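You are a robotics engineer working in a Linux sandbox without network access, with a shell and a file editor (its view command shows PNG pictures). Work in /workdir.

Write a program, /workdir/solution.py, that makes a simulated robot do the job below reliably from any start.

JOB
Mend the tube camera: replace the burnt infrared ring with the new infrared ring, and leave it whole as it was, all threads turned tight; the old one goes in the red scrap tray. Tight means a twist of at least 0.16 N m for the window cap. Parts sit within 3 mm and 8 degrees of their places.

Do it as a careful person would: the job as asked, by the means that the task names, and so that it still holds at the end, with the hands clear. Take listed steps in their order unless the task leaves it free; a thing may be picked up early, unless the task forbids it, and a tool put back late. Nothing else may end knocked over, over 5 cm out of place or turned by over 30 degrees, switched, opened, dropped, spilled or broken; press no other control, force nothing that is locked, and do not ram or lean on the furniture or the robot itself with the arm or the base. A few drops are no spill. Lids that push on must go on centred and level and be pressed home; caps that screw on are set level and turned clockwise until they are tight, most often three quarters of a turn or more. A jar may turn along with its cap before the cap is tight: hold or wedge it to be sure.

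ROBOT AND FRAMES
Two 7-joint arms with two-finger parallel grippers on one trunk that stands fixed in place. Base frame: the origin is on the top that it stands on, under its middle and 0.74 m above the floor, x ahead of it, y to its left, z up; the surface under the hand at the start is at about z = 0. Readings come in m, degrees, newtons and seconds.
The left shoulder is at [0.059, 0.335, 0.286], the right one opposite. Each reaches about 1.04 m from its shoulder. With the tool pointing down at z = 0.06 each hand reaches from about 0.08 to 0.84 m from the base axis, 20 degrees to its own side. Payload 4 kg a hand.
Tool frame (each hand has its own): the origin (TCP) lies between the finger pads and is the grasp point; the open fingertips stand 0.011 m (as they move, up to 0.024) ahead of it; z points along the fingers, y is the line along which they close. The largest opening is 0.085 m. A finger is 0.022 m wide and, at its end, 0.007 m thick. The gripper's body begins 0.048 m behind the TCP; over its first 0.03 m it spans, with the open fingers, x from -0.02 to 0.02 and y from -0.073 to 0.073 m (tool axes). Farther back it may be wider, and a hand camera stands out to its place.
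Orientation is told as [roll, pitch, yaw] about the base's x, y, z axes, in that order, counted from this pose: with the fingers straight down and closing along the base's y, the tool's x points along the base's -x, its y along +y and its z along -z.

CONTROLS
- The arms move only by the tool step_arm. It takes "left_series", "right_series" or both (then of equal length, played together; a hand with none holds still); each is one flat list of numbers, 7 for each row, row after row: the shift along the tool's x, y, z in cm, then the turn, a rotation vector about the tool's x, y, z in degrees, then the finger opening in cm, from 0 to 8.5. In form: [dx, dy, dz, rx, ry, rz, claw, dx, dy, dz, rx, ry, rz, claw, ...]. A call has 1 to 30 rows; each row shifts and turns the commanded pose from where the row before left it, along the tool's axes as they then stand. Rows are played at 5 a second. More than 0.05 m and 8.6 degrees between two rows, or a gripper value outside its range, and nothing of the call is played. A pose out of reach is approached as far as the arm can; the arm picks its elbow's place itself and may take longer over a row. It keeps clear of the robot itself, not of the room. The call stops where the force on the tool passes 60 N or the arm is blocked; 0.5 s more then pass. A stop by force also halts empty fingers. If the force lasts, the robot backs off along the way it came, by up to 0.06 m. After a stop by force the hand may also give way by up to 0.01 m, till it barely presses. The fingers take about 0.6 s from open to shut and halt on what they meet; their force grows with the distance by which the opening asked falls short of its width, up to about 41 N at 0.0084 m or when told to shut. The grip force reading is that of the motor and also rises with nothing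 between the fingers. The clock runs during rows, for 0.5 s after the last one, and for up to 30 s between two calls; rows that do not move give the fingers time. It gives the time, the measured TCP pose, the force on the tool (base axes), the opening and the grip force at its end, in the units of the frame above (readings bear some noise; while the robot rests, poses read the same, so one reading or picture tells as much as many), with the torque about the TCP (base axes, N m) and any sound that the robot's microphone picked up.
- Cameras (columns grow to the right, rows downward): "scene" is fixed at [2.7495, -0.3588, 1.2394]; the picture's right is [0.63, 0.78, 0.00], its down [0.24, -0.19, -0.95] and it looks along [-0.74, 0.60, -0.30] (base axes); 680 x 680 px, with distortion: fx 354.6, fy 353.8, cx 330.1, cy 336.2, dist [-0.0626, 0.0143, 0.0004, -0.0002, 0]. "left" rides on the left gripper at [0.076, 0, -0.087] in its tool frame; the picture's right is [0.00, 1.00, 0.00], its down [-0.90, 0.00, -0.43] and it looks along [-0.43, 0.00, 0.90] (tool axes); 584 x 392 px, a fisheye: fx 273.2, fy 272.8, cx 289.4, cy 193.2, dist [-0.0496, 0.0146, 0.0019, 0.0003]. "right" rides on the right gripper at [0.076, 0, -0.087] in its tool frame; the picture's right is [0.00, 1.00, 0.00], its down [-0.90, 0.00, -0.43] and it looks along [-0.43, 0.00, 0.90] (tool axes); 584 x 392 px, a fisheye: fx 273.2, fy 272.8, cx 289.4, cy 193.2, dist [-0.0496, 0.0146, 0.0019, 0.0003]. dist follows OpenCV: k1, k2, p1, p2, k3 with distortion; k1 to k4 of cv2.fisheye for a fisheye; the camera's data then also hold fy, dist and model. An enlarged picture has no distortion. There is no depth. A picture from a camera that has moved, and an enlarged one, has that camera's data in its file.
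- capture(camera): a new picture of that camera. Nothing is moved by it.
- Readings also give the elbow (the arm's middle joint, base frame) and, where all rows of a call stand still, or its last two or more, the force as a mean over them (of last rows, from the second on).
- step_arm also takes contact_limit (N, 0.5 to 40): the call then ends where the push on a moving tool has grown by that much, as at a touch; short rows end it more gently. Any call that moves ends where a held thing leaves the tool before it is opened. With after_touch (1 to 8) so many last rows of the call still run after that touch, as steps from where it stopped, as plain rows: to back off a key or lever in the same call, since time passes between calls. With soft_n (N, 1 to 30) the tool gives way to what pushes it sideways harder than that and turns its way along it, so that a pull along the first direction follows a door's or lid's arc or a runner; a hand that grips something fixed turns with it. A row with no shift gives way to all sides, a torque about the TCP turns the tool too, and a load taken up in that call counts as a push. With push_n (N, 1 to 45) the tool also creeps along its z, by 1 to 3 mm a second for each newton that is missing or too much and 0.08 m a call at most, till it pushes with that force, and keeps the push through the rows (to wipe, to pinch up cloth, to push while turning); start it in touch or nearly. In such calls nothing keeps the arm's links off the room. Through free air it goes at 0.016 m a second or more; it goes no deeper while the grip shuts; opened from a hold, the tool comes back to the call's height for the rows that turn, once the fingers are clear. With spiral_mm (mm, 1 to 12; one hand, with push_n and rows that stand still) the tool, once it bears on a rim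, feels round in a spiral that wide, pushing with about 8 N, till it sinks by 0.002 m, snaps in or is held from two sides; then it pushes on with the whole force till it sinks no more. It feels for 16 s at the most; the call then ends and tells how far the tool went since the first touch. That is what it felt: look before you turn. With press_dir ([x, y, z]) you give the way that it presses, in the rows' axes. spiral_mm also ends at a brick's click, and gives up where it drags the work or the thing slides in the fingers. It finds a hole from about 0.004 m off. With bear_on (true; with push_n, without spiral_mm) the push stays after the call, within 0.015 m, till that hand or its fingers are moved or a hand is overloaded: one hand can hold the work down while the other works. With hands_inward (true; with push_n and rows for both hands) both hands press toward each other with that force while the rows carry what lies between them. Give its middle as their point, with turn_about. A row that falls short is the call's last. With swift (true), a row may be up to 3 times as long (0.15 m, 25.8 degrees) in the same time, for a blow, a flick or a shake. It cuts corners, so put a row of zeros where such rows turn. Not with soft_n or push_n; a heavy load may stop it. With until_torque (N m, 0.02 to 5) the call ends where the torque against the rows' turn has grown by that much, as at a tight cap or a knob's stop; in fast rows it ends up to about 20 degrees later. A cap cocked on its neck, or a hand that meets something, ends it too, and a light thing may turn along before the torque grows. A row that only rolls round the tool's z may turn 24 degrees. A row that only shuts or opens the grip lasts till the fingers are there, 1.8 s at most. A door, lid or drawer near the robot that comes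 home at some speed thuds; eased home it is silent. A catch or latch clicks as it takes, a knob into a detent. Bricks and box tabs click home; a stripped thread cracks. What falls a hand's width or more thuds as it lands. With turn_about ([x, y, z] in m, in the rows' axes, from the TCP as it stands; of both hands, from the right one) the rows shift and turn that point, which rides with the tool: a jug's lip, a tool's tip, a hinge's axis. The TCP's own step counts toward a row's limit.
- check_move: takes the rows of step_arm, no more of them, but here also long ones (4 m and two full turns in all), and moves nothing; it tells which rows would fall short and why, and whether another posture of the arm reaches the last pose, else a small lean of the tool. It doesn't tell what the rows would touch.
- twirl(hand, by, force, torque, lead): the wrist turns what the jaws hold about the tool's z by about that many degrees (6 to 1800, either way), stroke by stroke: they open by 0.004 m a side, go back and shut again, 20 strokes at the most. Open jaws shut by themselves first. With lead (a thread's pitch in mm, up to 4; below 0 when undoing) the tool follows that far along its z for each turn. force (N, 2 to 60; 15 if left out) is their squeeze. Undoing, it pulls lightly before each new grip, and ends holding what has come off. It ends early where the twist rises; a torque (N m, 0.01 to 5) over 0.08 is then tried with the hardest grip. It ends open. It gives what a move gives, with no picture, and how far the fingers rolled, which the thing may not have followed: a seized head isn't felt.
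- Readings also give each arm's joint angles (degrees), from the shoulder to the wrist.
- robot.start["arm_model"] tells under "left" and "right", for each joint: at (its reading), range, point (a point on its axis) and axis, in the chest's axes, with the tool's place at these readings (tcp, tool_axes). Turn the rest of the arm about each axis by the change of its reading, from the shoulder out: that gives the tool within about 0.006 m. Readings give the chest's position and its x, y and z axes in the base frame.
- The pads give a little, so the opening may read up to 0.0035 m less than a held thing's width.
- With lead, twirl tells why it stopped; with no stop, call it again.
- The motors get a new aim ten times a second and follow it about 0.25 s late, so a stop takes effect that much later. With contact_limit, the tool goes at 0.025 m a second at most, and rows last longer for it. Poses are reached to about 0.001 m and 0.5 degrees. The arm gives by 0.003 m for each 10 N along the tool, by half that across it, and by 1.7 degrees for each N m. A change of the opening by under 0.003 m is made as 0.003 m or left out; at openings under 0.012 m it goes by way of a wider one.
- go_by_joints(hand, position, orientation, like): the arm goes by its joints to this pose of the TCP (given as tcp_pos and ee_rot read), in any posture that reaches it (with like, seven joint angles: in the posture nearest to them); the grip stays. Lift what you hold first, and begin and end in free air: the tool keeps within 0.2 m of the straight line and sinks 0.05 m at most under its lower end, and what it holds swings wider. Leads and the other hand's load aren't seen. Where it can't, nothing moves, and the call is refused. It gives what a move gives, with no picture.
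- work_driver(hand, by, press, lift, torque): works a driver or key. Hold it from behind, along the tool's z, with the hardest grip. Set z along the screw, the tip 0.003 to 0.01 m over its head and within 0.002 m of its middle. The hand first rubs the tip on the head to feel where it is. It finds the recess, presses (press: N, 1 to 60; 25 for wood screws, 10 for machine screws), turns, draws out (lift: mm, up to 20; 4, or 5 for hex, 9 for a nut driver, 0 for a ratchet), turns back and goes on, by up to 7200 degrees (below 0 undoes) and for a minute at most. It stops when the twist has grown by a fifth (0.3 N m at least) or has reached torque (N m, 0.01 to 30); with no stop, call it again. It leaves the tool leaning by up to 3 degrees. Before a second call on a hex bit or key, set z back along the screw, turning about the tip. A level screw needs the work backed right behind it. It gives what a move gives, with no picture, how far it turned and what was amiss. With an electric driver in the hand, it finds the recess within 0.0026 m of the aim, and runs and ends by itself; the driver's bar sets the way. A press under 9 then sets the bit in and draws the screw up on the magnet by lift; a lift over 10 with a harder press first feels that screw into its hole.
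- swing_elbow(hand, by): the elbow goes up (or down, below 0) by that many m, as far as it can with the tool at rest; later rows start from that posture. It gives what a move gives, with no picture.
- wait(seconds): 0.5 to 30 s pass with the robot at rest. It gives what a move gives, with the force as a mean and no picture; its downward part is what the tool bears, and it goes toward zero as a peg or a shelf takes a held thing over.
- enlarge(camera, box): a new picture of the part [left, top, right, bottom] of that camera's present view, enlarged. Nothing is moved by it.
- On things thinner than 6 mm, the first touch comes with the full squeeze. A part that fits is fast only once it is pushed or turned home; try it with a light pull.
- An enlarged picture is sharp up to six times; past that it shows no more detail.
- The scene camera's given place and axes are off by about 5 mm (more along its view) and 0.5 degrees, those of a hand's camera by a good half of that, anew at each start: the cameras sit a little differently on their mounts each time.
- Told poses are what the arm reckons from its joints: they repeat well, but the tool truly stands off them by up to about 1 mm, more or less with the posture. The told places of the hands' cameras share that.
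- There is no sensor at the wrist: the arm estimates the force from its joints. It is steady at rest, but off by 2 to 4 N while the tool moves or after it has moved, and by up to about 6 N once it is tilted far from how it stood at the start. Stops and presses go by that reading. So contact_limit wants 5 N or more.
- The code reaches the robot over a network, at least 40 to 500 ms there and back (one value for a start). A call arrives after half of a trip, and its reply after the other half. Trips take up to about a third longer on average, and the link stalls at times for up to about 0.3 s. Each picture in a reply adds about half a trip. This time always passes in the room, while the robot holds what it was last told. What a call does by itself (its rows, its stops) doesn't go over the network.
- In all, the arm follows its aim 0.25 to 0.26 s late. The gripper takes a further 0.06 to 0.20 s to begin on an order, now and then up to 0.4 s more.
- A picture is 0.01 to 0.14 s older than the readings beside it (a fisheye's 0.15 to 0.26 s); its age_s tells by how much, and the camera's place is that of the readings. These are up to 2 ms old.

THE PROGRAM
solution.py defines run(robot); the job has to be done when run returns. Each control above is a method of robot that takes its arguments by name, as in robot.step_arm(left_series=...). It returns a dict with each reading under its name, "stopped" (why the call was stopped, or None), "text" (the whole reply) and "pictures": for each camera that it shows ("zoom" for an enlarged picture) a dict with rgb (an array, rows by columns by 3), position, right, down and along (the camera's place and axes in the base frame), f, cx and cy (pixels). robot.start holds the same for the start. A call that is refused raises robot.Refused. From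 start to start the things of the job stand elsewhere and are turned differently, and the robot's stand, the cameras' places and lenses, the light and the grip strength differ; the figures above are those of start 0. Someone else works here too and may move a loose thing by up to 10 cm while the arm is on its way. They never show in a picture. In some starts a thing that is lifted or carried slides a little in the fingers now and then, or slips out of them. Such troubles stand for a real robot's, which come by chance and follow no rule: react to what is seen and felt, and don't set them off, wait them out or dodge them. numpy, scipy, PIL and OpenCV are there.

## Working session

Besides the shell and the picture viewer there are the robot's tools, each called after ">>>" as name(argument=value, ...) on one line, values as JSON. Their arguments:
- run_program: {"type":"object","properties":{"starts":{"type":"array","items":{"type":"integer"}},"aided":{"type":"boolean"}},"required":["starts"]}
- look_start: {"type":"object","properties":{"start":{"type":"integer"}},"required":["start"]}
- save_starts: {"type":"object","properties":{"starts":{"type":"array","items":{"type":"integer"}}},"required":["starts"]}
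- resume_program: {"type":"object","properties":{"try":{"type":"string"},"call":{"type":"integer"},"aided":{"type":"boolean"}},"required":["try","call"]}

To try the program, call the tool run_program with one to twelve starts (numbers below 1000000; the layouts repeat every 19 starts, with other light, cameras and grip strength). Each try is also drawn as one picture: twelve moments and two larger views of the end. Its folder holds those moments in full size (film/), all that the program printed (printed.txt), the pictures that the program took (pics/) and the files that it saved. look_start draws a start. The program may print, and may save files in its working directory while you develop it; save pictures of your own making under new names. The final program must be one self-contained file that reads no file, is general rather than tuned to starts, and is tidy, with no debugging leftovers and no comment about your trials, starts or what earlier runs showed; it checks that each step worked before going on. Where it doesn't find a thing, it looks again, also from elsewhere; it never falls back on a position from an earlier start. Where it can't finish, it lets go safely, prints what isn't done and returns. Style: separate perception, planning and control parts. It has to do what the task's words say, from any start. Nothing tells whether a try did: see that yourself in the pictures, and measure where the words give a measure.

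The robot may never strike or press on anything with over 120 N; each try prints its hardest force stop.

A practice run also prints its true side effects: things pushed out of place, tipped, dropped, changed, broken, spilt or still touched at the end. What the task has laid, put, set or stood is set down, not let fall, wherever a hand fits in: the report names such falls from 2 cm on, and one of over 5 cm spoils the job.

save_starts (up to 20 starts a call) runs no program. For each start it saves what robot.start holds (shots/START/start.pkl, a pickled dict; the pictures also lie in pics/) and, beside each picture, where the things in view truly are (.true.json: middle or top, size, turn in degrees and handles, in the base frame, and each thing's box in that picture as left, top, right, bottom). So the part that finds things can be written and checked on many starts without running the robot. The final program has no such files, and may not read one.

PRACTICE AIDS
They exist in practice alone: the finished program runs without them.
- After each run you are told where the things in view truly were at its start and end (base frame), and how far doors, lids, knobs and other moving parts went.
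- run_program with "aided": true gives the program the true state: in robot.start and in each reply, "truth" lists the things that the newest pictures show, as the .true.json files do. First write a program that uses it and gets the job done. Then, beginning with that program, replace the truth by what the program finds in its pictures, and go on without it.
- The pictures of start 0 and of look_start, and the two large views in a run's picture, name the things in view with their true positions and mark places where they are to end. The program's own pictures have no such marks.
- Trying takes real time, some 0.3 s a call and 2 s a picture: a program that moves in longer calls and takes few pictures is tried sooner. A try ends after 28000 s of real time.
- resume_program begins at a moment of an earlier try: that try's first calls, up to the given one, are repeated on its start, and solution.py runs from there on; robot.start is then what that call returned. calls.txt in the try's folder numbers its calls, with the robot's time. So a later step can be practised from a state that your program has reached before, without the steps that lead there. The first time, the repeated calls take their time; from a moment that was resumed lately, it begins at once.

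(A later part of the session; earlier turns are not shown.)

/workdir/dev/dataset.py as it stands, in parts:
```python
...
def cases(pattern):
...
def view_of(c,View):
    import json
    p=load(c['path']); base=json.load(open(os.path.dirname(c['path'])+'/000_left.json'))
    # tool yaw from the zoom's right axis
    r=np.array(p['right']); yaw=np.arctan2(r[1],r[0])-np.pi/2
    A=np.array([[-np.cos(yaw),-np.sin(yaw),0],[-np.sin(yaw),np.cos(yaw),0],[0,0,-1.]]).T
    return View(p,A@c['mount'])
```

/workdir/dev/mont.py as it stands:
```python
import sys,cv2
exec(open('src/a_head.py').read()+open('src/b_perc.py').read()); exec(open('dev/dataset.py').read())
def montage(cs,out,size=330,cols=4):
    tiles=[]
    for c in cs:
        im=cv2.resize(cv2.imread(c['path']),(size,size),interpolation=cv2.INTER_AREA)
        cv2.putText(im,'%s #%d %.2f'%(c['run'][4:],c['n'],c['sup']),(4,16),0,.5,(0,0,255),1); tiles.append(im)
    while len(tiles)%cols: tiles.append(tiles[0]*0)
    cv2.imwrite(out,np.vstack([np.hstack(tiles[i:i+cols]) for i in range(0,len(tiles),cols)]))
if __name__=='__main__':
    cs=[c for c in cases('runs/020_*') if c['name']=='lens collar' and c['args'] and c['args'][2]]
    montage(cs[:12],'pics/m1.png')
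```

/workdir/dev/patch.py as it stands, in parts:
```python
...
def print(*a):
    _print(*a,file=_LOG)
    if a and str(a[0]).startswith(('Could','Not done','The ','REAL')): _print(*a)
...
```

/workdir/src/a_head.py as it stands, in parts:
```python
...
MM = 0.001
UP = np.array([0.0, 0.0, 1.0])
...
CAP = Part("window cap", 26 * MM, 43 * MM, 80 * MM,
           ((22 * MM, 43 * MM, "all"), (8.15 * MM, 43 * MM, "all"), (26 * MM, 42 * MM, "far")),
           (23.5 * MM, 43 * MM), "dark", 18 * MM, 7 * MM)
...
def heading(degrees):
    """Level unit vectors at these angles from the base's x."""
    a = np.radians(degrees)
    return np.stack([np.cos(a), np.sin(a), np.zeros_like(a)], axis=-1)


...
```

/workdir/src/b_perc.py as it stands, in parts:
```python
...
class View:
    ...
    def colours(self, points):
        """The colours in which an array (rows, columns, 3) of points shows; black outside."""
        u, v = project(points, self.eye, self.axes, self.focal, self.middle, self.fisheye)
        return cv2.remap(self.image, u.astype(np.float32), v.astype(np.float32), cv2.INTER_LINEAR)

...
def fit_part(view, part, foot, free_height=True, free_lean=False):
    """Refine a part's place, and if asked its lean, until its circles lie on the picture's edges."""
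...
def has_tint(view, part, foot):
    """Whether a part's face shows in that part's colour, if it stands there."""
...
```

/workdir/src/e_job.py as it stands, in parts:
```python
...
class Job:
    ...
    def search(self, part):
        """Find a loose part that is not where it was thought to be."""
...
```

>>> run_program(starts=[41,42,43,45,46,47,48,50,51,54,74,76], aided=true)

```text
start 41: the program ran to its end; ended at 649 s after 271 calls; force stops 0; side effects: none; picture: runs/023_start41/film.png
truly, at the start (base frame, m): tube camera middle [0.552, -0.047, 0.067], turned 38.0 degrees; new infrared ring middle [0.536, 0.107, 0.015], turned 73.0 degrees; window cap middle [0.552, -0.047, 0.111], turned 38.0 degrees; sun shade middle [0.552, -0.047, 0.111], turned 38.0 degrees; red scrap tray top [0.545, 0.198, 0.013], turned 90.0 degrees; red scrap tray middle [0.545, 0.198, 0.02], turned 90.0 degrees; tube camera leaflet middle [0.218, -0.019, 0.133], turned 90.0 degrees; grey job board middle [0.515, -0.03, 0.005], turned 90.0 degrees
truly, at the end (base frame, m): tube camera middle [0.553, -0.053, 0.067], turned 34.0 degrees; new infrared ring middle [0.554, -0.052, 0.103], turned 64.0 degrees; lamp diffuser middle [0.554, -0.052, 0.113], turned 34.0 degrees; lens collar middle [0.553, -0.052, 0.123], turned 44.0 degrees; window cap middle [0.553, -0.053, 0.111], turned 40.0 degrees; sun shade middle [0.553, -0.053, 0.111], turned 35.0 degrees; burnt infrared ring middle [0.546, 0.199, 0.019], turned -4.0 degrees; red scrap tray top [0.545, 0.199, 0.013], turned 90.0 degrees; grey job board middle [0.515, -0.029, 0.005], turned 90.0 degrees; red scrap tray middle [0.545, 0.199, 0.02], turned 90.0 degrees; tube camera leaflet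 middle [0.218, -0.019, 0.133], turned 90.0 degrees
The tube camera is mended and the burnt ring lies in the scrap tray.
REAL 2849 s, calls 271

start 42: the program ran to its end; ended at 636 s after 279 calls; force stops 0; side effects: none; picture: runs/023_start42/film.png
truly, at the start (base frame, m): tube camera middle [0.491, -0.067, 0.067], turned 98.0 degrees; new infrared ring middle [0.483, 0.079, 0.015], turned -149.0 degrees; window cap middle [0.491, -0.067, 0.111], turned 98.0 degrees; sun shade middle [0.491, -0.067, 0.111], turned 98.0 degrees; red scrap tray top [0.52, 0.184, 0.013], turned 90.0 degrees; red scrap tray middle [0.52, 0.184, 0.02], turned 90.0 degrees; grey job board middle [0.491, -0.045, 0.005], turned 90.0 degrees; tube camera leaflet middle [0.196, -0.015, 0.133], turned 93.0 degrees
truly, at the end (base frame, m): tube camera middle [0.489, -0.072, 0.067], turned 101.0 degrees; new infrared ring middle [0.489, -0.071, 0.103], turned -168.0 degrees; lamp diffuser middle [0.489, -0.071, 0.113], turned 132.0 degrees; lens collar middle [0.488, -0.072, 0.123], turned 105.0 degrees; window cap middle [0.489, -0.072, 0.111], turned -79.0 degrees; sun shade middle [0.489, -0.072, 0.111], turned 100.0 degrees; burnt infrared ring middle [0.52, 0.185, 0.019], turned 61.0 degrees; red scrap tray top [0.52, 0.185, 0.013], turned 90.0 degrees; grey job board middle [0.491, -0.043, 0.005], turned 90.0 degrees; tube camera leaflet middle [0.196, -0.015, 0.133], turned 93.0 degrees; red scrap tray middle [0.52, 0.185, 0.02], turned 90.0 degrees
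The tube camera is mended and the burnt ring lies in the scrap tray.
REAL 2471 s, calls 279

start 43: the program ran to its end; ended at 606 s after 274 calls; force stops 0; side effects: none; picture: runs/023_start43/film.png
truly, at the start (base frame, m): tube camera middle [0.528, -0.066, 0.067], turned 120.0 degrees; new infrared ring middle [0.614, 0.114, 0.015], turned 47.0 degrees; window cap middle [0.528, -0.066, 0.111], turned 120.0 degrees; sun shade middle [0.528, -0.066, 0.111], turned 120.0 degrees; red scrap tray top [0.589, 0.225, 0.013], turned -78.0 degrees; red scrap tray middle [0.589, 0.225, 0.02], turned -78.0 degrees; grey job board middle [0.515, 0.011, 0.005], turned 93.0 degrees; tube camera leaflet middle [0.202, -0.016, 0.133], turned 103.0 degrees
truly, at the end (base frame, m): tube camera middle [0.53, -0.071, 0.067], turned 124.0 degrees; new infrared ring middle [0.531, -0.072, 0.103], turned 35.0 degrees; lamp diffuser middle [0.53, -0.071, 0.113], turned 125.0 degrees; lens collar middle [0.53, -0.071, 0.123], turned 135.0 degrees; window cap middle [0.53, -0.071, 0.111], turned -57.0 degrees; sun shade middle [0.53, -0.071, 0.111], turned 119.0 degrees; burnt infrared ring middle [0.589, 0.225, 0.019], turned 93.0 degrees; red scrap tray top [0.589, 0.226, 0.013], turned -78.0 degrees; grey job board middle [0.514, 0.012, 0.005], turned 93.0 degrees; tube camera leaflet middle [0.202, -0.016, 0.133], turned 103.0 degrees; red scrap tray middle [0.589, 0.226, 0.02], turned -78.0 degrees
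The tube camera is mended and the burnt ring lies in the scrap tray.
REAL 2357 s, calls 274

start 45: the program ran to its end; ended at 690 s after 298 calls; force stops 0; side effects: none; picture: runs/023_start45/film.png
truly, at the start (base frame, m): tube camera middle [0.602, -0.066, 0.067], turned 89.0 degrees; new infrared ring middle [0.521, 0.126, 0.015], turned 28.0 degrees; window cap middle [0.602, -0.066, 0.111], turned 89.0 degrees; sun shade middle [0.602, -0.066, 0.111], turned 89.0 degrees; red scrap tray top [0.44, -0.018, 0.013], turned -165.0 degrees; tube camera leaflet middle [0.203, 0.029, 0.133], turned 86.0 degrees; red scrap tray middle [0.44, -0.018, 0.02], turned -165.0 degrees; grey job board middle [0.534, -0.034, 0.005], turned 91.0 degrees; orange t-shirt middle [0.189, -0.519, 0.046], its own corners (two of the hem, then the upper outer ends) [[0.145, -0.618, 0.002], [0.164, -0.585, 0.001], [0.229, -0.616, 0.03], [0.214, -0.616, 0.004]], the middle of its top edge [0.21, -0.46, 0.078], 12% lying open
truly, at the end (base frame, m): tube camera middle [0.598, -0.067, 0.067], turned 93.0 degrees; new infrared ring middle [0.598, -0.067, 0.103], turned 33.0 degrees; lens collar middle [0.597, -0.067, 0.123], turned 104.0 degrees; window cap middle [0.598, -0.067, 0.111], turned -87.0 degrees; sun shade middle [0.598, -0.067, 0.111], turned 85.0 degrees; burnt infrared ring middle [0.442, -0.018, 0.019], turned -30.0 degrees; red scrap tray top [0.44, -0.017, 0.013], turned -165.0 degrees; grey job board middle [0.534, -0.033, 0.005], turned 91.0 degrees; red scrap tray middle [0.44, -0.017, 0.02], turned -165.0 degrees; tube camera leaflet middle [0.203, 0.029, 0.133], turned 86.0 degrees
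The tube camera is mended and the burnt ring lies in the scrap tray.
REAL 2574 s, calls 298

start 46: the program ran to its end; ended at 669 s after 268 calls; force stops 0; side effects: none; picture: runs/023_start46/film.png
truly, at the start (base frame, m): tube camera middle [0.498, -0.057, 0.067], turned 104.0 degrees; new infrared ring middle [0.649, 0.025, 0.015], turned 134.0 degrees; window cap middle [0.498, -0.057, 0.111], turned 104.0 degrees; sun shade middle [0.498, -0.057, 0.111], turned 104.0 degrees; red scrap tray top [0.489, 0.08, 0.013], turned -28.0 degrees; red scrap tray middle [0.489, 0.08, 0.02], turned -28.0 degrees; tube camera leaflet middle [0.229, 0.016, 0.133], turned 74.0 degrees; grey job board middle [0.537, -0.008, 0.005], turned 90.0 degrees
truly, at the end (base frame, m): tube camera middle [0.499, -0.061, 0.067], turned 101.0 degrees; new infrared ring middle [0.499, -0.061, 0.103], turned 131.0 degrees; lamp diffuser middle [0.499, -0.061, 0.113], turned 100.0 degrees; lens collar middle [0.499, -0.061, 0.123], turned 102.0 degrees; window cap middle [0.499, -0.061, 0.111], turned -78.0 degrees; sun shade middle [0.499, -0.061, 0.111], turned 104.0 degrees; burnt infrared ring middle [0.49, 0.08, 0.019], turned 121.0 degrees; red scrap tray top [0.489, 0.081, 0.013], turned -28.0 degrees; grey job board middle [0.537, -0.007, 0.005], turned 90.0 degrees; red scrap tray middle [0.489, 0.081, 0.02], turned -28.0 degrees; tube camera leaflet middle [0.229, 0.016, 0.133], turned 74.0 degrees
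The tube camera is mended and the burnt ring lies in the scrap tray.
REAL 2559 s, calls 268

start 47: the program ran to its end; ended at 594 s after 270 calls; force stops 0; side effects: none; picture: runs/023_start47/film.png
truly, at the start (base frame, m): tube camera middle [0.51, -0.062, 0.067], turned 121.0 degrees; new infrared ring middle [0.453, 0.062, 0.015], turned -151.0 degrees; window cap middle [0.51, -0.062, 0.111], turned 121.0 degrees; sun shade middle [0.51, -0.062, 0.111], turned 121.0 degrees; red scrap tray top [0.636, 0.095, 0.013], turned -149.0 degrees; tube camera leaflet middle [0.266, 0.017, 0.133], turned 85.0 degrees; red scrap tray middle [0.636, 0.095, 0.02], turned -149.0 degrees; grey job board middle [0.54, 0.0, 0.005], turned 90.0 degrees
truly, at the end (base frame, m): tube camera middle [0.51, -0.067, 0.067], turned 124.0 degrees; new infrared ring middle [0.51, -0.066, 0.103], turned -146.0 degrees; lamp diffuser middle [0.51, -0.067, 0.113], turned 124.0 degrees; lens collar middle [0.51, -0.067, 0.123], turned 125.0 degrees; window cap middle [0.51, -0.067, 0.111], turned -56.0 degrees; sun shade middle [0.51, -0.067, 0.111], turned 123.0 degrees; burnt infrared ring middle [0.631, 0.104, 0.019], turned 23.0 degrees; red scrap tray top [0.636, 0.096, 0.013], turned -149.0 degrees; grey job board middle [0.54, 0.001, 0.005], turned 90.0 degrees; tube camera leaflet middle [0.266, 0.017, 0.133], turned 85.0 degrees; red scrap tray middle [0.636, 0.096, 0.02], turned -149.0 degrees
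The tube camera is mended and the burnt ring lies in the scrap tray.
REAL 2591 s, calls 270

start 48: the program ran to its end; ended at 605 s after 281 calls; force stops 0; side effects: none; picture: runs/023_start48/film.png
truly, at the start (base frame, m): tube camera middle [0.546, -0.062, 0.067], turned 92.0 degrees; new infrared ring middle [0.543, 0.121, 0.015], turned -79.0 degrees; window cap middle [0.546, -0.062, 0.111], turned 92.0 degrees; sun shade middle [0.546, -0.062, 0.111], turned 92.0 degrees; red scrap tray top [0.446, 0.06, 0.013], turned 81.0 degrees; tube camera leaflet middle [0.199, -0.039, 0.133], turned 83.0 degrees; red scrap tray middle [0.446, 0.06, 0.02], turned 81.0 degrees; grey job board middle [0.522, -0.015, 0.005], turned 91.0 degrees
truly, at the end (base frame, m): tube camera middle [0.546, -0.068, 0.067], turned 99.0 degrees; new infrared ring middle [0.545, -0.069, 0.103], turned -18.0 degrees; lamp diffuser middle [0.546, -0.068, 0.113], turned 101.0 degrees; lens collar middle [0.545, -0.068, 0.123], turned 99.0 degrees; window cap middle [0.546, -0.068, 0.111], turned -81.0 degrees; sun shade middle [0.546, -0.068, 0.111], turned 96.0 degrees; burnt infrared ring middle [0.447, 0.06, 0.019], turned 44.0 degrees; red scrap tray top [0.446, 0.061, 0.013], turned 81.0 degrees; grey job board middle [0.521, -0.014, 0.005], turned 91.0 degrees; red scrap tray middle [0.446, 0.061, 0.02], turned 81.0 degrees; tube camera leaflet middle [0.199, -0.039, 0.133], turned 83.0 degrees
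The tube camera is mended and the burnt ring lies in the scrap tray.
REAL 2269 s, calls 281

start 50: the program ran to its end; ended at 687 s after 320 calls; force stops 0; side effects: none; picture: runs/023_start50/film.png
truly, at the start (base frame, m): tube camera middle [0.584, -0.064, 0.067], turned 84.0 degrees; new infrared ring middle [0.648, 0.058, 0.015], turned -61.0 degrees; window cap middle [0.584, -0.064, 0.111], turned 84.0 degrees; sun shade middle [0.584, -0.064, 0.111], turned 84.0 degrees; red scrap tray top [0.576, 0.209, 0.013], turned 89.0 degrees; grey job board middle [0.542, -0.018, 0.005], turned 89.0 degrees; red scrap tray middle [0.576, 0.209, 0.02], turned 89.0 degrees; tube camera leaflet middle [0.218, 0.005, 0.133], turned 80.0 degrees
truly, at the end (base frame, m): tube camera middle [0.582, -0.067, 0.067], turned 79.0 degrees; new infrared ring middle [0.582, -0.067, 0.103], turned -69.0 degrees; lamp diffuser middle [0.582, -0.067, 0.113], turned 84.0 degrees; lens collar middle [0.582, -0.068, 0.123], turned 75.0 degrees; window cap middle [0.582, -0.067, 0.111], turned -90.0 degrees; sun shade middle [0.582, -0.067, 0.111], turned 79.0 degrees; burnt infrared ring middle [0.576, 0.209, 0.019], turned 121.0 degrees; red scrap tray top [0.576, 0.21, 0.013], turned 89.0 degrees; grey job board middle [0.541, -0.017, 0.005], turned 89.0 degrees; red scrap tray middle [0.576, 0.21, 0.02], turned 89.0 degrees; tube camera leaflet middle [0.218, 0.005, 0.133], turned 80.0 degrees
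The tube camera is mended and the burnt ring lies in the scrap tray.
REAL 2668 s, calls 320

start 51: the program ran to its end; ended at 584 s after 266 calls; force stops 0; side effects: none; picture: runs/023_start51/film.png
truly, at the start (base frame, m): tube camera middle [0.443, -0.063, 0.067], turned 142.0 degrees; new infrared ring middle [0.454, 0.074, 0.015], turned -153.0 degrees; window cap middle [0.443, -0.063, 0.111], turned 142.0 degrees; sun shade middle [0.443, -0.063, 0.111], turned 142.0 degrees; red scrap tray top [0.558, 0.147, 0.013], turned -100.0 degrees; tube camera leaflet middle [0.232, 0.019, 0.133], turned 88.0 degrees; grey job board middle [0.493, -0.034, 0.005], turned 90.0 degrees; red scrap tray middle [0.558, 0.147, 0.02], turned -100.0 degrees
truly, at the end (base frame, m): tube camera middle [0.44, -0.067, 0.067], turned 146.0 degrees; new infrared ring middle [0.44, -0.067, 0.103], turned -64.0 degrees; lamp diffuser middle [0.441, -0.067, 0.113], turned 146.0 degrees; lens collar middle [0.44, -0.066, 0.123], turned 142.0 degrees; window cap middle [0.44, -0.067, 0.111], turned -34.0 degrees; sun shade middle [0.44, -0.067, 0.111], turned 144.0 degrees; burnt infrared ring middle [0.557, 0.148, 0.019], turned 95.0 degrees; red scrap tray top [0.558, 0.148, 0.013], turned -100.0 degrees; grey job board middle [0.493, -0.033, 0.005], turned 90.0 degrees; tube camera leaflet middle [0.232, 0.019, 0.133], turned 88.0 degrees; red scrap tray middle [0.558, 0.148, 0.02], turned -100.0 degrees; orange t-shirt middle [0.189, -0.519, 0.046], its own corners (two of the hem, then the upper outer ends) [[0.145, -0.618, 0.002], [0.164, -0.585, 0.001], [0.229, -0.616, 0.03], [0.214, -0.616, 0.004]], the middle of its top edge [0.21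, -0.46, 0.078], 12% lying open
The tube camera is mended and the burnt ring lies in the scrap tray.
REAL 2361 s, calls 266

start 54: the program ran to its end; ended at 659 s after 279 calls; force stops 0; side effects: none; picture: runs/023_start54/film.png
truly, at the start (base frame, m): tube camera middle [0.479, -0.064, 0.067], turned 134.0 degrees; new infrared ring middle [0.629, 0.068, 0.015], turned -125.0 degrees; window cap middle [0.479, -0.064, 0.111], turned 134.0 degrees; sun shade middle [0.479, -0.064, 0.111], turned 134.0 degrees; red scrap tray top [0.47, 0.084, 0.013], turned 140.0 degrees; red scrap tray middle [0.47, 0.084, 0.02], turned 140.0 degrees; grey job board middle [0.522, 0.001, 0.005], turned 89.0 degrees; tube camera leaflet middle [0.203, -0.036, 0.133], turned 93.0 degrees
truly, at the end (base frame, m): tube camera middle [0.481, -0.071, 0.067], turned 132.0 degrees; new infrared ring middle [0.481, -0.071, 0.103], turned -138.0 degrees; lamp diffuser middle [0.481, -0.07, 0.113], turned 45.0 degrees; lens collar middle [0.481, -0.071, 0.123], turned 131.0 degrees; window cap middle [0.481, -0.071, 0.111], turned 118.0 degrees; sun shade middle [0.481, -0.071, 0.111], turned 135.0 degrees; burnt infrared ring middle [0.471, 0.088, 0.019], turned 145.0 degrees; red scrap tray top [0.47, 0.085, 0.013], turned 140.0 degrees; grey job board middle [0.522, 0.002, 0.005], turned 89.0 degrees; red scrap tray middle [0.47, 0.085, 0.02], turned 140.0 degrees; tube camera leaflet middle [0.203, -0.036, 0.133], turned 93.0 degrees; orange t-shirt middle [0.189, -0.519, 0.046], its own corners (two of the hem, then the upper outer ends) [[0.145, -0.618, 0.002], [0.164, -0.585, 0.001], [0.229, -0.616, 0.03], [0.214, -0.616, 0.004]], the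 middle of its top edge [0.21, -0.46, 0.078], 12% lying open
The tube camera is mended and the burnt ring lies in the scrap tray.
REAL 2754 s, calls 279

start 74: the program ran to its end; ended at 704 s after 272 calls; force stops 0; side effects: none; picture: runs/023_start74/film.png
truly, at the start (base frame, m): tube camera middle [0.455, -0.157, 0.067], turned 49.0 degrees; new infrared ring middle [0.639, 0.078, 0.015], turned 158.0 degrees; window cap middle [0.455, -0.157, 0.111], turned 49.0 degrees; sun shade middle [0.455, -0.157, 0.111], turned 49.0 degrees; red scrap tray top [0.497, 0.031, 0.013], turned 93.0 degrees; red scrap tray middle [0.497, 0.031, 0.02], turned 93.0 degrees; grey job board middle [0.53, -0.129, 0.005], turned 88.0 degrees; tube camera leaflet middle [0.233, -0.033, 0.133], turned 100.0 degrees; orange t-shirt middle [0.189, -0.619, 0.046], its own corners (two of the hem, then the upper outer ends) [[0.145, -0.718, 0.002], [0.164, -0.685, 0.001], [0.229, -0.716, 0.03], [0.214, -0.716, 0.004]], the middle of its top edge [0.21, -0.56, 0.078], 12% lying open
truly, at the end (base frame, m): tube camera middle [0.456, -0.163, 0.067], turned 57.0 degrees; new infrared ring middle [0.455, -0.163, 0.103], turned 148.0 degrees; lamp diffuser middle [0.456, -0.163, 0.113], turned 57.0 degrees; lens collar middle [0.456, -0.163, 0.123], turned 52.0 degrees; window cap middle [0.456, -0.163, 0.111], turned -125.0 degrees; sun shade middle [0.456, -0.163, 0.111], turned 56.0 degrees; burnt infrared ring middle [0.496, 0.031, 0.019], turned 11.0 degrees; red scrap tray top [0.497, 0.033, 0.013], turned 92.0 degrees; tube camera leaflet middle [0.233, -0.033, 0.133], turned 100.0 degrees; grey job board middle [0.53, -0.127, 0.005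], turned 87.0 degrees; red scrap tray middle [0.497, 0.033, 0.02], turned 92.0 degrees; orange t-shirt middle [0.189, -0.619, 0.046], its own corners (two of the hem, then the upper outer ends) [[0.145, -0.718, 0.002], [0.164, -0.685, 0.001], [0.229, -0.716, 0.03], [0.214, -0.716, 0.004]], the middle of its top edge [0.21, -0.56, 0.078], 12% lying open
The tube camera is mended and the burnt ring lies in the scrap tray.
REAL 2562 s, calls 272

start 76: the program ran to its end; ended at 573 s after 262 calls; force stops 0; side effects: none; picture: runs/023_start76/film.png
truly, at the start (base frame, m): tube camera middle [0.441, 0.063, 0.067], turned 104.0 degrees; new infrared ring middle [0.613, 0.021, 0.015], turned 139.0 degrees; window cap middle [0.441, 0.063, 0.111], turned 104.0 degrees; sun shade middle [0.441, 0.063, 0.111], turned 104.0 degrees; red scrap tray top [0.654, 0.136, 0.013], turned 82.0 degrees; tube camera leaflet middle [0.21, -0.013, 0.133], turned 95.0 degrees; grey job board middle [0.516, -0.016, 0.005], turned 89.0 degrees; red scrap tray middle [0.655, 0.136, 0.02], turned 82.0 degrees
truly, at the end (base frame, m): tube camera middle [0.444, 0.06, 0.067], turned 102.0 degrees; new infrared ring middle [0.444, 0.061, 0.103], turned 132.0 degrees; lamp diffuser middle [0.443, 0.06, 0.113], turned 100.0 degrees; lens collar middle [0.443, 0.06, 0.123], turned 105.0 degrees; window cap middle [0.444, 0.06, 0.111], turned -79.0 degrees; sun shade middle [0.444, 0.06, 0.111], turned 101.0 degrees; burnt infrared ring middle [0.663, 0.137, 0.017], turned 53.0 degrees; red scrap tray top [0.66, 0.137, 0.012], turned 83.0 degrees; grey job board middle [0.516, -0.015, 0.005], turned 89.0 degrees; tube camera leaflet middle [0.21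, -0.013, 0.133], turned 95.0 degrees; red scrap tray middle [0.661, 0.137, 0.019], turned 83.0 degrees
The tube camera is mended and the burnt ring lies in the scrap tray.
REAL 2312 s, calls 262
```

```bash
cd /workdir; python3 dev/stats.py 'runs/023_*' | grep -v "^('" ; python3 - <<'EOF'
import re,glob
for f in sorted(glob.glob('/workdir/runs/02[03]_*/log.txt')):
    L=open(f).read().split('\n'); out=[]
    for l in L:
        m=re.search(r'MEAS (window cap|lens) guess .* true \[\s*\S+\s+\S+\s+(\S+?)\s*\] yaw (\S+)\.0',l)
        if m and (m[1]!='lens' or out and out[-1][0]!='T'): out.append(('T' if m[1]=='lens' else 'c')+m[3]+('' if m[1]=='lens' else '@'+m[2][2:]))
        if 'twir' in l: out.append('['+re.search(r"rolled: (\S+)\.",l).group(1)+']')
    print(f.split('/')[-2][4:],' '.join(out))
EOF
```

```text
SLID 023_start41 89 window cap [ 1.1 -0.1 -4.8] tilt 0.0 err [-1.   0.4  1. ] 0.78
SLID 023_start42 92 window cap [ -0.4   0.  -10.5] tilt 0.0 err None 0.0
NONE 023_start42 92 window cap [ -0.4   0.  -10.5] 0.0
SLID 023_start42 98 window cap [  1.1   0.1 -11.4] tilt 1.0 err None 0.0
NONE 023_start42 98 window cap [  1.1   0.1 -11.4] 1.0
NONE 023_start45 9 sun shade [-7.  1.  0.] 0.0
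SLID 023_start45 106 window cap [-0.1 -0.1 -2.5] tilt 1.0 err [-0.4  0.9  0.5] 0.85
SLID 023_start46 184 lamp diffuser [ 0.4 -0.6  4.8] tilt 0.0 err [-0.1  0.2  0.6] 0.79
SLID 023_start47 69 sun shade [-0.1 -0.2 -5.6] tilt 1.0 err [0.7 0.  1.6] 0.86
SLID 023_start50 101 window cap [ 0.3 -0.1 -3.5] tilt 1.0 err [0.3 0.5 0.9] 0.95
SLID 023_start51 88 window cap [ 0.2  0.7 -3.3] tilt 1.0 err None 0.0
NONE 023_start51 88 window cap [ 0.2  0.7 -3.3] 1.0
SLID 023_start54 87 window cap [ 0.  -0.5 -3.2] tilt 1.0 err [-0.1  0.   1.9] 0.81
NONE 023_start74 90 window cap [-0.2 -1.  -1.7] 1.0
start41 settle_tube | tw-780 | tw-351!the twist a | tw850 | tw218!the twist a | push25 | push35*
start42 settle_tube | grasp False | tw-960 | tw-170!it has come | set_down False | set_down False | tw860 | tw219!the twist a | push25*
start43 settle_tube | tw-770 | tw-360!it has come | search window cap | tw850 | tw219!the twist a | push25*
start45 carry_tube | settle_tube | tw-780 | tw-360!it has come | tw840 | tw219!the twist a | push25 | push35* | carry_tube
start46 settle_tube | tw-960 | tw-170!it has come | diffuser:2:True | tw860 | tw193!the twist a | push25*
start47 settle_tube | tw-780 | tw-350!it has come | tw860 | tw193!the twist a | push25 | push35*
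start48 settle_tube | tw-770 | tw-360!it has come | collar:3:True | tw850 | tw219!the twist a | push25 | push35*
start50 carry_tube | settle_tube | tw-780 | tw-350!it has come | find_slipped lens collar | search lens collar | collar:3:True | tw850 | tw219!the twist a | push25 | push35* | carry_tube
start51 settle_tube | tw-780 | tw-360!it has come | tw870 | tw193!the twist a | push25*
start54 settle_tube | tw-780 | tw-357!the twist a | grasp False | collar:3:True | tw860 | tw219!the twist a | push25*
start74 settle_tube | tw-760 | tw-360!it has come | tw860 | tw218!the twist a | push25 | push35*
start76 settle_tube | tw-800 | tw-370!it has come | tw870 | tw193!the twist a | push25*
start21 c51@089 [-790] [-361] c26@029 T56 c26@009 T56 c56@145 [870] [193] c55@089 c55@089
start23 c99@089 [-770] [-360] c-80@033 T100
start26 
start27 c104@089 [-770] [-361] c100@03 T103 c100@009 T102 c100@143 [860] [322] c-42@089 c-42@089
start28 c122@089 [-770] [-360] c-57@034 T123
start30 c101@089 [-780] [-360] c-49@032 T100 c-49@009 T101 c-79@144 [860] [218] c-80@089 c-80@089
start31 c84@089 [-770] [-360] c-57@03 T83
start32 c142@089 [-780] [-360] c-34@032 T144
start33 c106@089 [-760] [-360] c-76@032 T103 c-76@009 T102 c-76@144 [860] [219] c-79@089 c-79@089
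start34 c95@089 [-780] [-360] c-82@032 T97 c-81@009 T99 c-82@144 [870] [193] c-81@089 c-81@089
start35 c134@089 [-770] [-360] c-46@033 T134 c-46@009 T134 c-46@145 [860] [361] c156@089 c155@089
start36 
start41 c36@089 [-780] [-351] c32@029 T36 c32@009 T35 c42@144 [850] [218] c41@089 c41@089
start42 c100@089 c100@089 [-960] [-170] c-79@022 c-79@022 T101 c-79@ T101 c-79@145 [860] [219] c-80@089 c-80@089
start43 c121@089 [-770] [-360] c-58@031 T123 c-57@009 c-57@009 c-57@009 T124 c-57@144 [850] [219] c-57@089 c-57@089
start45 c90@089 [-780] [-360] c-89@032 T90 c-89@009 T90 c-89@145 [840] [219] c-90@089 c-90@089
start46 c104@089 [-960] [-170] c-77@032 T101 c-77@009 T101 c-77@145 [860] [193] c-79@089 c-79@089
start47 c123@089 [-780] [-350] c-56@03 T123 c-56@009 T123 c-56@146 [860] [193] c-57@089 c-57@089
start48 c93@089 [-770] [-360] c-86@034 T93 c-86@009 T94 c-86@144 [850] [219] c-85@089 c-85@089
start50 c84@089 [-780] [-350] c-128@031 T81 c-128@009 T80 c-88@145 [850] [219] c-90@089 c-90@089
start51 c144@089 [-780] [-360] c-35@032 T145 c-35@009 T145 c-35@145 [870] [193] c-35@089 c-35@089
start54 c134@089 [-780] [-357] c124@032 T136 c123@009 T136 c124@144 [860] [219] c118@089 c118@089
start74 c49@089 [-760] [-360] c-130@032 T52 c-130@ T53 c-130@144 [860] [218] c-126@089 c-126@089
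start76 c102@089 [-800] [-370] c-79@033 T101 c-79@ T101 c-79@144 [870] [193] c-79@089 c-79@089
```

View /workdir/runs/023_start45/film.png

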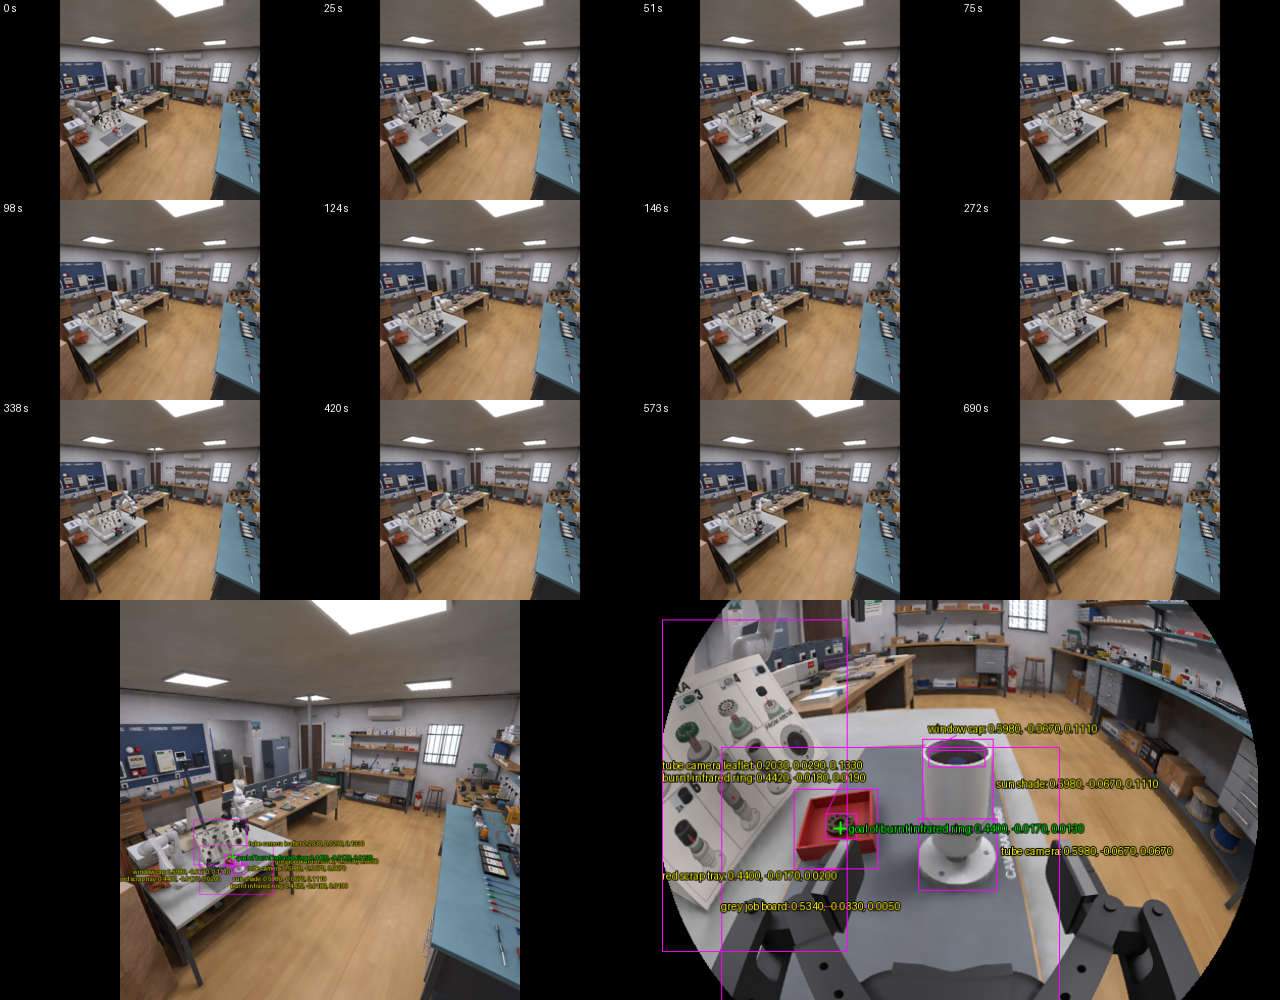

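```bash
cd /workdir && grep -B5 -m1 "< grasp False" runs/023_start42/log.txt | cut -c1-200;  grep -B5 -m1 "< grasp False" runs/023_start54/log.txt | cut -c1-200; grep -A10 "> unscrew_cap" runs/023_start42/log.txt | grep "  #" | cut -c1-190 | head -5; for s in 48 50 54; do awk '/> slide_on lens collar/{f=1} /< slide_on True/{f=0} f' runs/023_start$s/log.txt | grep "MEAS\|contact" | tail -5 | sed 's/guess \[[^]]*\]//; s/lamp 0.0//; s/ARGS.*//; s/T[0-9]* t[0-9]* l step//; s/r\[[^]]*\]//' | cut -c1-150; done
cat > dev/t9.py <<'EOF'
exec(open('dev/mont.py').read().split("if __name__")[0])
cs=[c for c in cases('runs/023_*') if c['name']=='window cap' and c['args'][2] and (c['found'] is None or c['sup']<0.8)]
for c in cs:
    v=view_of(c,View); f=fit_part(v,CAP,c['true']); 
    around=heading(np.linspace(0,360,60,endpoint=False))[None]; top=f.foot+CAP.face[1]*UP
    face=np.median(v.colours(top+around*CAP.face[0])[0],axis=0)+10; ground=np.percentile(v.colours(top+around*(CAP.radius+12*MM))[0].mean(axis=1),70)+10
    print(c['run'],c['n'],round(f.support,2),((f.foot-c['true'])*1000).round(1),has_tint(v,CAP,f.foot),face.round(),round(ground))
montage(cs[:4],'pics/m1.png',280)
EOF
python3 dev/t9.py
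```

```text
   #71 T356 t115 l step n4  p[ 0.4876 -0.0645  0.1772] r[-0.1 -0.2 90.1] F[-2.3  3.8 -0.1] Tz-0.02 w68.0 g0.0 j7 46  
  #73 MEAS window cap guess [ 0.4879 -0.065   0.0924] -> [ 0.4876 -0.0654  0.0895] lean [0. 0.] sup 0.99 lamp 0.0 true [ 0.488 -0.066  0.089] yaw 100.0 tilt 0 ERR [-0.4  0.6  0.5] ARGS 0.008 0.008 Fal
> grasp window cap [ 0.4876 -0.0654  0.0895]
   #74 T366 t118 l step n1  p[ 0.4873 -0.0654  0.1766] r[ 0.1 -0.1 90.1] F[-2.2  4.5 -0.3] Tz0.08 w68.0 g0.0 j7 46  
   #75 T380 t121 l step n17 {'contact_limit': 6.0} p[ 0.4874 -0.0652  0.1396] r[ 0.1 -0.1 90. ] F[1.8 1.7 1.1] Tz0.15 w68.0 g0.0 j7 46 STOP stopped in row 1 
< grasp False
   #172 T1520 t397 l step n19 {'contact_limit': 6.0} p[ 0.6019 -0.0365  0.0626] r[  0.2  -0.2 170.1] F[ 1.1 -0.1 -0.9] Tz0.29 w57.6 g0.0 j7 -24  
  #174 MEAS lamp diffuser guess [ 0.6024 -0.0363  0.01  ] -> [ 0.6015 -0.0358  0.0096] lean [0. 0.] sup 1.00 lamp 5.6 true [ 0.602 -0.036  0.009] yaw -145.0 tilt 0 ERR [-0.5  0.2  0.6] ARGS 0.012 0.00
> grasp lamp diffuser [ 0.6015 -0.0358  0.0096]
   #175 T1530 t400 l step n1  p[ 0.6017 -0.0356  0.0624] r[  0.3  -0.2 170.1] F[-0.5 -2.4 -0.2] Tz0.36 w57.6 g0.0 j7 -24  
   #176 T1540 t403 l step n15 {'contact_limit': 6.0} p[ 0.601  -0.036   0.0378] r[  0.2  -0.2 170.1] F[ 1.   0.7 -1.7] Tz0.29 w57.6 g0.1 j7 -24 STOP stopped in row 1 
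< grasp False
   #83 T781 t208 l twir n0 {'by': -1080, 'lead': -1.5, 'force': 30, 'torque': 0.75} p[ 0.4877 -0.0654  0.1353] r[  0.8   0.4 -30.3] F[-1.1  1.5  0.8] Tz0.08 w64.3 g0.0 j7 -172  ['fingers rol
   #84 T867 t227 l twir n0 {'by': -1080, 'lead': -1.5, 'force': 30, 'torque': 0.75} p[ 0.4874 -0.0653  0.142 ] r[  0.5   0.6 -40.2] F[-1.   4.3 -2.2] Tz0.04 w51.2 g39.0 j7 -164 STOP it has c
   #85 T873 t229 l step n3  p[ 0.4874 -0.0652  0.1419] r[  0.5   0.6 -40.2] F[-1.1  4.5 -2.2] Tz0.03 w51.2 g39.6 j7 -164  
   #86 T884 t231 l step n7 {'contact_limit': 12.0} p[ 0.4865 -0.0657  0.1768] r[  0.5   0.6 -40.2] F[-0.8  2.7 -1.7] Tz-0.07 w51.2 g39.0 j7 -165  
  #210 MEAS lens  -> [ 0.5465 -0.0655  0.1245] lean [0. 0.] sup 1.00  true [ 0.545 -0.065  0.125] yaw 94.0 tilt 0 ERR [ 1.5 -0.5 -0.5] 
  #212 MEAS lens collar  -> [ 0.547  -0.0057  0.141 ] lean [0. 0.] sup 0.86  true [ 0.546 -0.006  0.141] yaw 93.0 tilt 0 ERR [ 1.   0.3 -0. ] 
   #214  n9 {'contact_limit': 6.0} p[ 0.546  -0.0656  0.1485]  F[-1.2  0.1  0.7] Tz-0.16 w24.4 g12.3 j7 42 STOP stopped in row 8 
   #217  n7 {'contact_limit': 6.0} p[ 0.5472 -0.0664  0.1489]  F[-1.4 -0.5  1. ] Tz0.05 w24.8 g16.4 j7 42 STOP stopped in row 7 
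   #220  n7 {'contact_limit': 6.0} p[ 0.5452 -0.0659  0.1421]  F[-1.6 -0.4  5. ] Tz0.12 w24.8 g17.2 j7 42  
  #239 MEAS lens  -> [ 0.5538 -0.0369  0.1251] lean [0. 0.] sup 1.00  true [ 0.554 -0.037  0.125] yaw 80.0 tilt 0 ERR [-0.2  0.1  0.1] 
  #241 MEAS lens collar  -> [0.5539 0.024  0.1421] lean [0. 0.] sup 0.82  true [0.554 0.024 0.142] yaw 75.0 tilt 0 ERR [-0.1 -0.   0.1] 
   #243  n9 {'contact_limit': 6.0} p[ 0.5538 -0.0368  0.1499]  F[-0.4 -0.4  1.8] Tz0.04 w20.7 g4.9 j7 45 STOP stopped in row 8 
   #246  n7 {'contact_limit': 6.0} p[ 0.5545 -0.037   0.1501]  F[0.3 1.1 0.4] Tz0.01 w21.1 g5.3 j7 45 STOP stopped in row 6 
   #249  n7 {'contact_limit': 6.0} p[ 0.5535 -0.0367  0.1488]  F[ 1.3  1.  -1.2] Tz-0.01 w23.7 g11.8 j7 45 STOP stopped in row 7 
  #212 MEAS lens  -> [ 0.4806 -0.0688  0.1252] lean [0. 0.] sup 1.00  true [ 0.481 -0.069  0.125] yaw 136.0 tilt 0 ERR [-0.4  0.2  0.2] 
  #214 MEAS lens collar  -> [ 0.4801 -0.0089  0.1419] lean [0. 0.] sup 0.88  true [ 0.481 -0.009  0.141] yaw 135.0 tilt 0 ERR [-0.9  0.1  0.9] 
   #216  n9 {'contact_limit': 6.0} p[ 0.4811 -0.0683  0.1499]  F[ 1.1  0.5 -2.3] Tz0.12 w22.0 g3.3 j7 36 STOP stopped in row 8 
   #219  n7 {'contact_limit': 6.0} p[ 0.4829 -0.0688  0.151 ]  F[0.9 0.4 0.5] Tz0.25 w22.0 g4.2 j7 36 STOP stopped in row 6 
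   #222  n6 {'contact_limit': 6.0} p[ 0.4805 -0.069   0.1426]  F[0.  0.9 2.2] Tz0.36 w24.0 g18.9 j7 36  
023_start41 89 0.8 [-1.   0.6  0.8] True [49. 49. 52.] 173
023_start41 230 0.78 [-0.7  0.5  0.7] True [48. 49. 52.] 179
023_start42 92 0.85 [0.1 0.3 0.5] True [39. 42. 48.] 140
023_start42 98 0.85 [-1.2  0.3  1.5] True [48. 53. 60.] 199
023_start42 242 0.79 [-0.3  0.5  0.3] True [36. 40. 45.] 140
023_start46 230 0.76 [1.  0.7 0.3] True [47. 47. 49.] 158
023_start47 89 0.42 [ 0.2  2.6 -2.4] True [50. 45. 48.] 147
023_start47 230 0.77 [1.1 1.  0.6] True [44. 46. 49.] 145
023_start51 88 0.68 [-0.1 -1.1  1.5] True [40. 40. 45.] 123
023_start51 229 0.78 [0.1 0.2 0.1] True [34. 34. 37.] 130
023_start54 241 0.82 [-0.4  0.5  1.1] True [42. 43. 47.] 151
023_start74 90 0.76 [0.7 0.2 0.8] True [58. 54. 56.] 180
```

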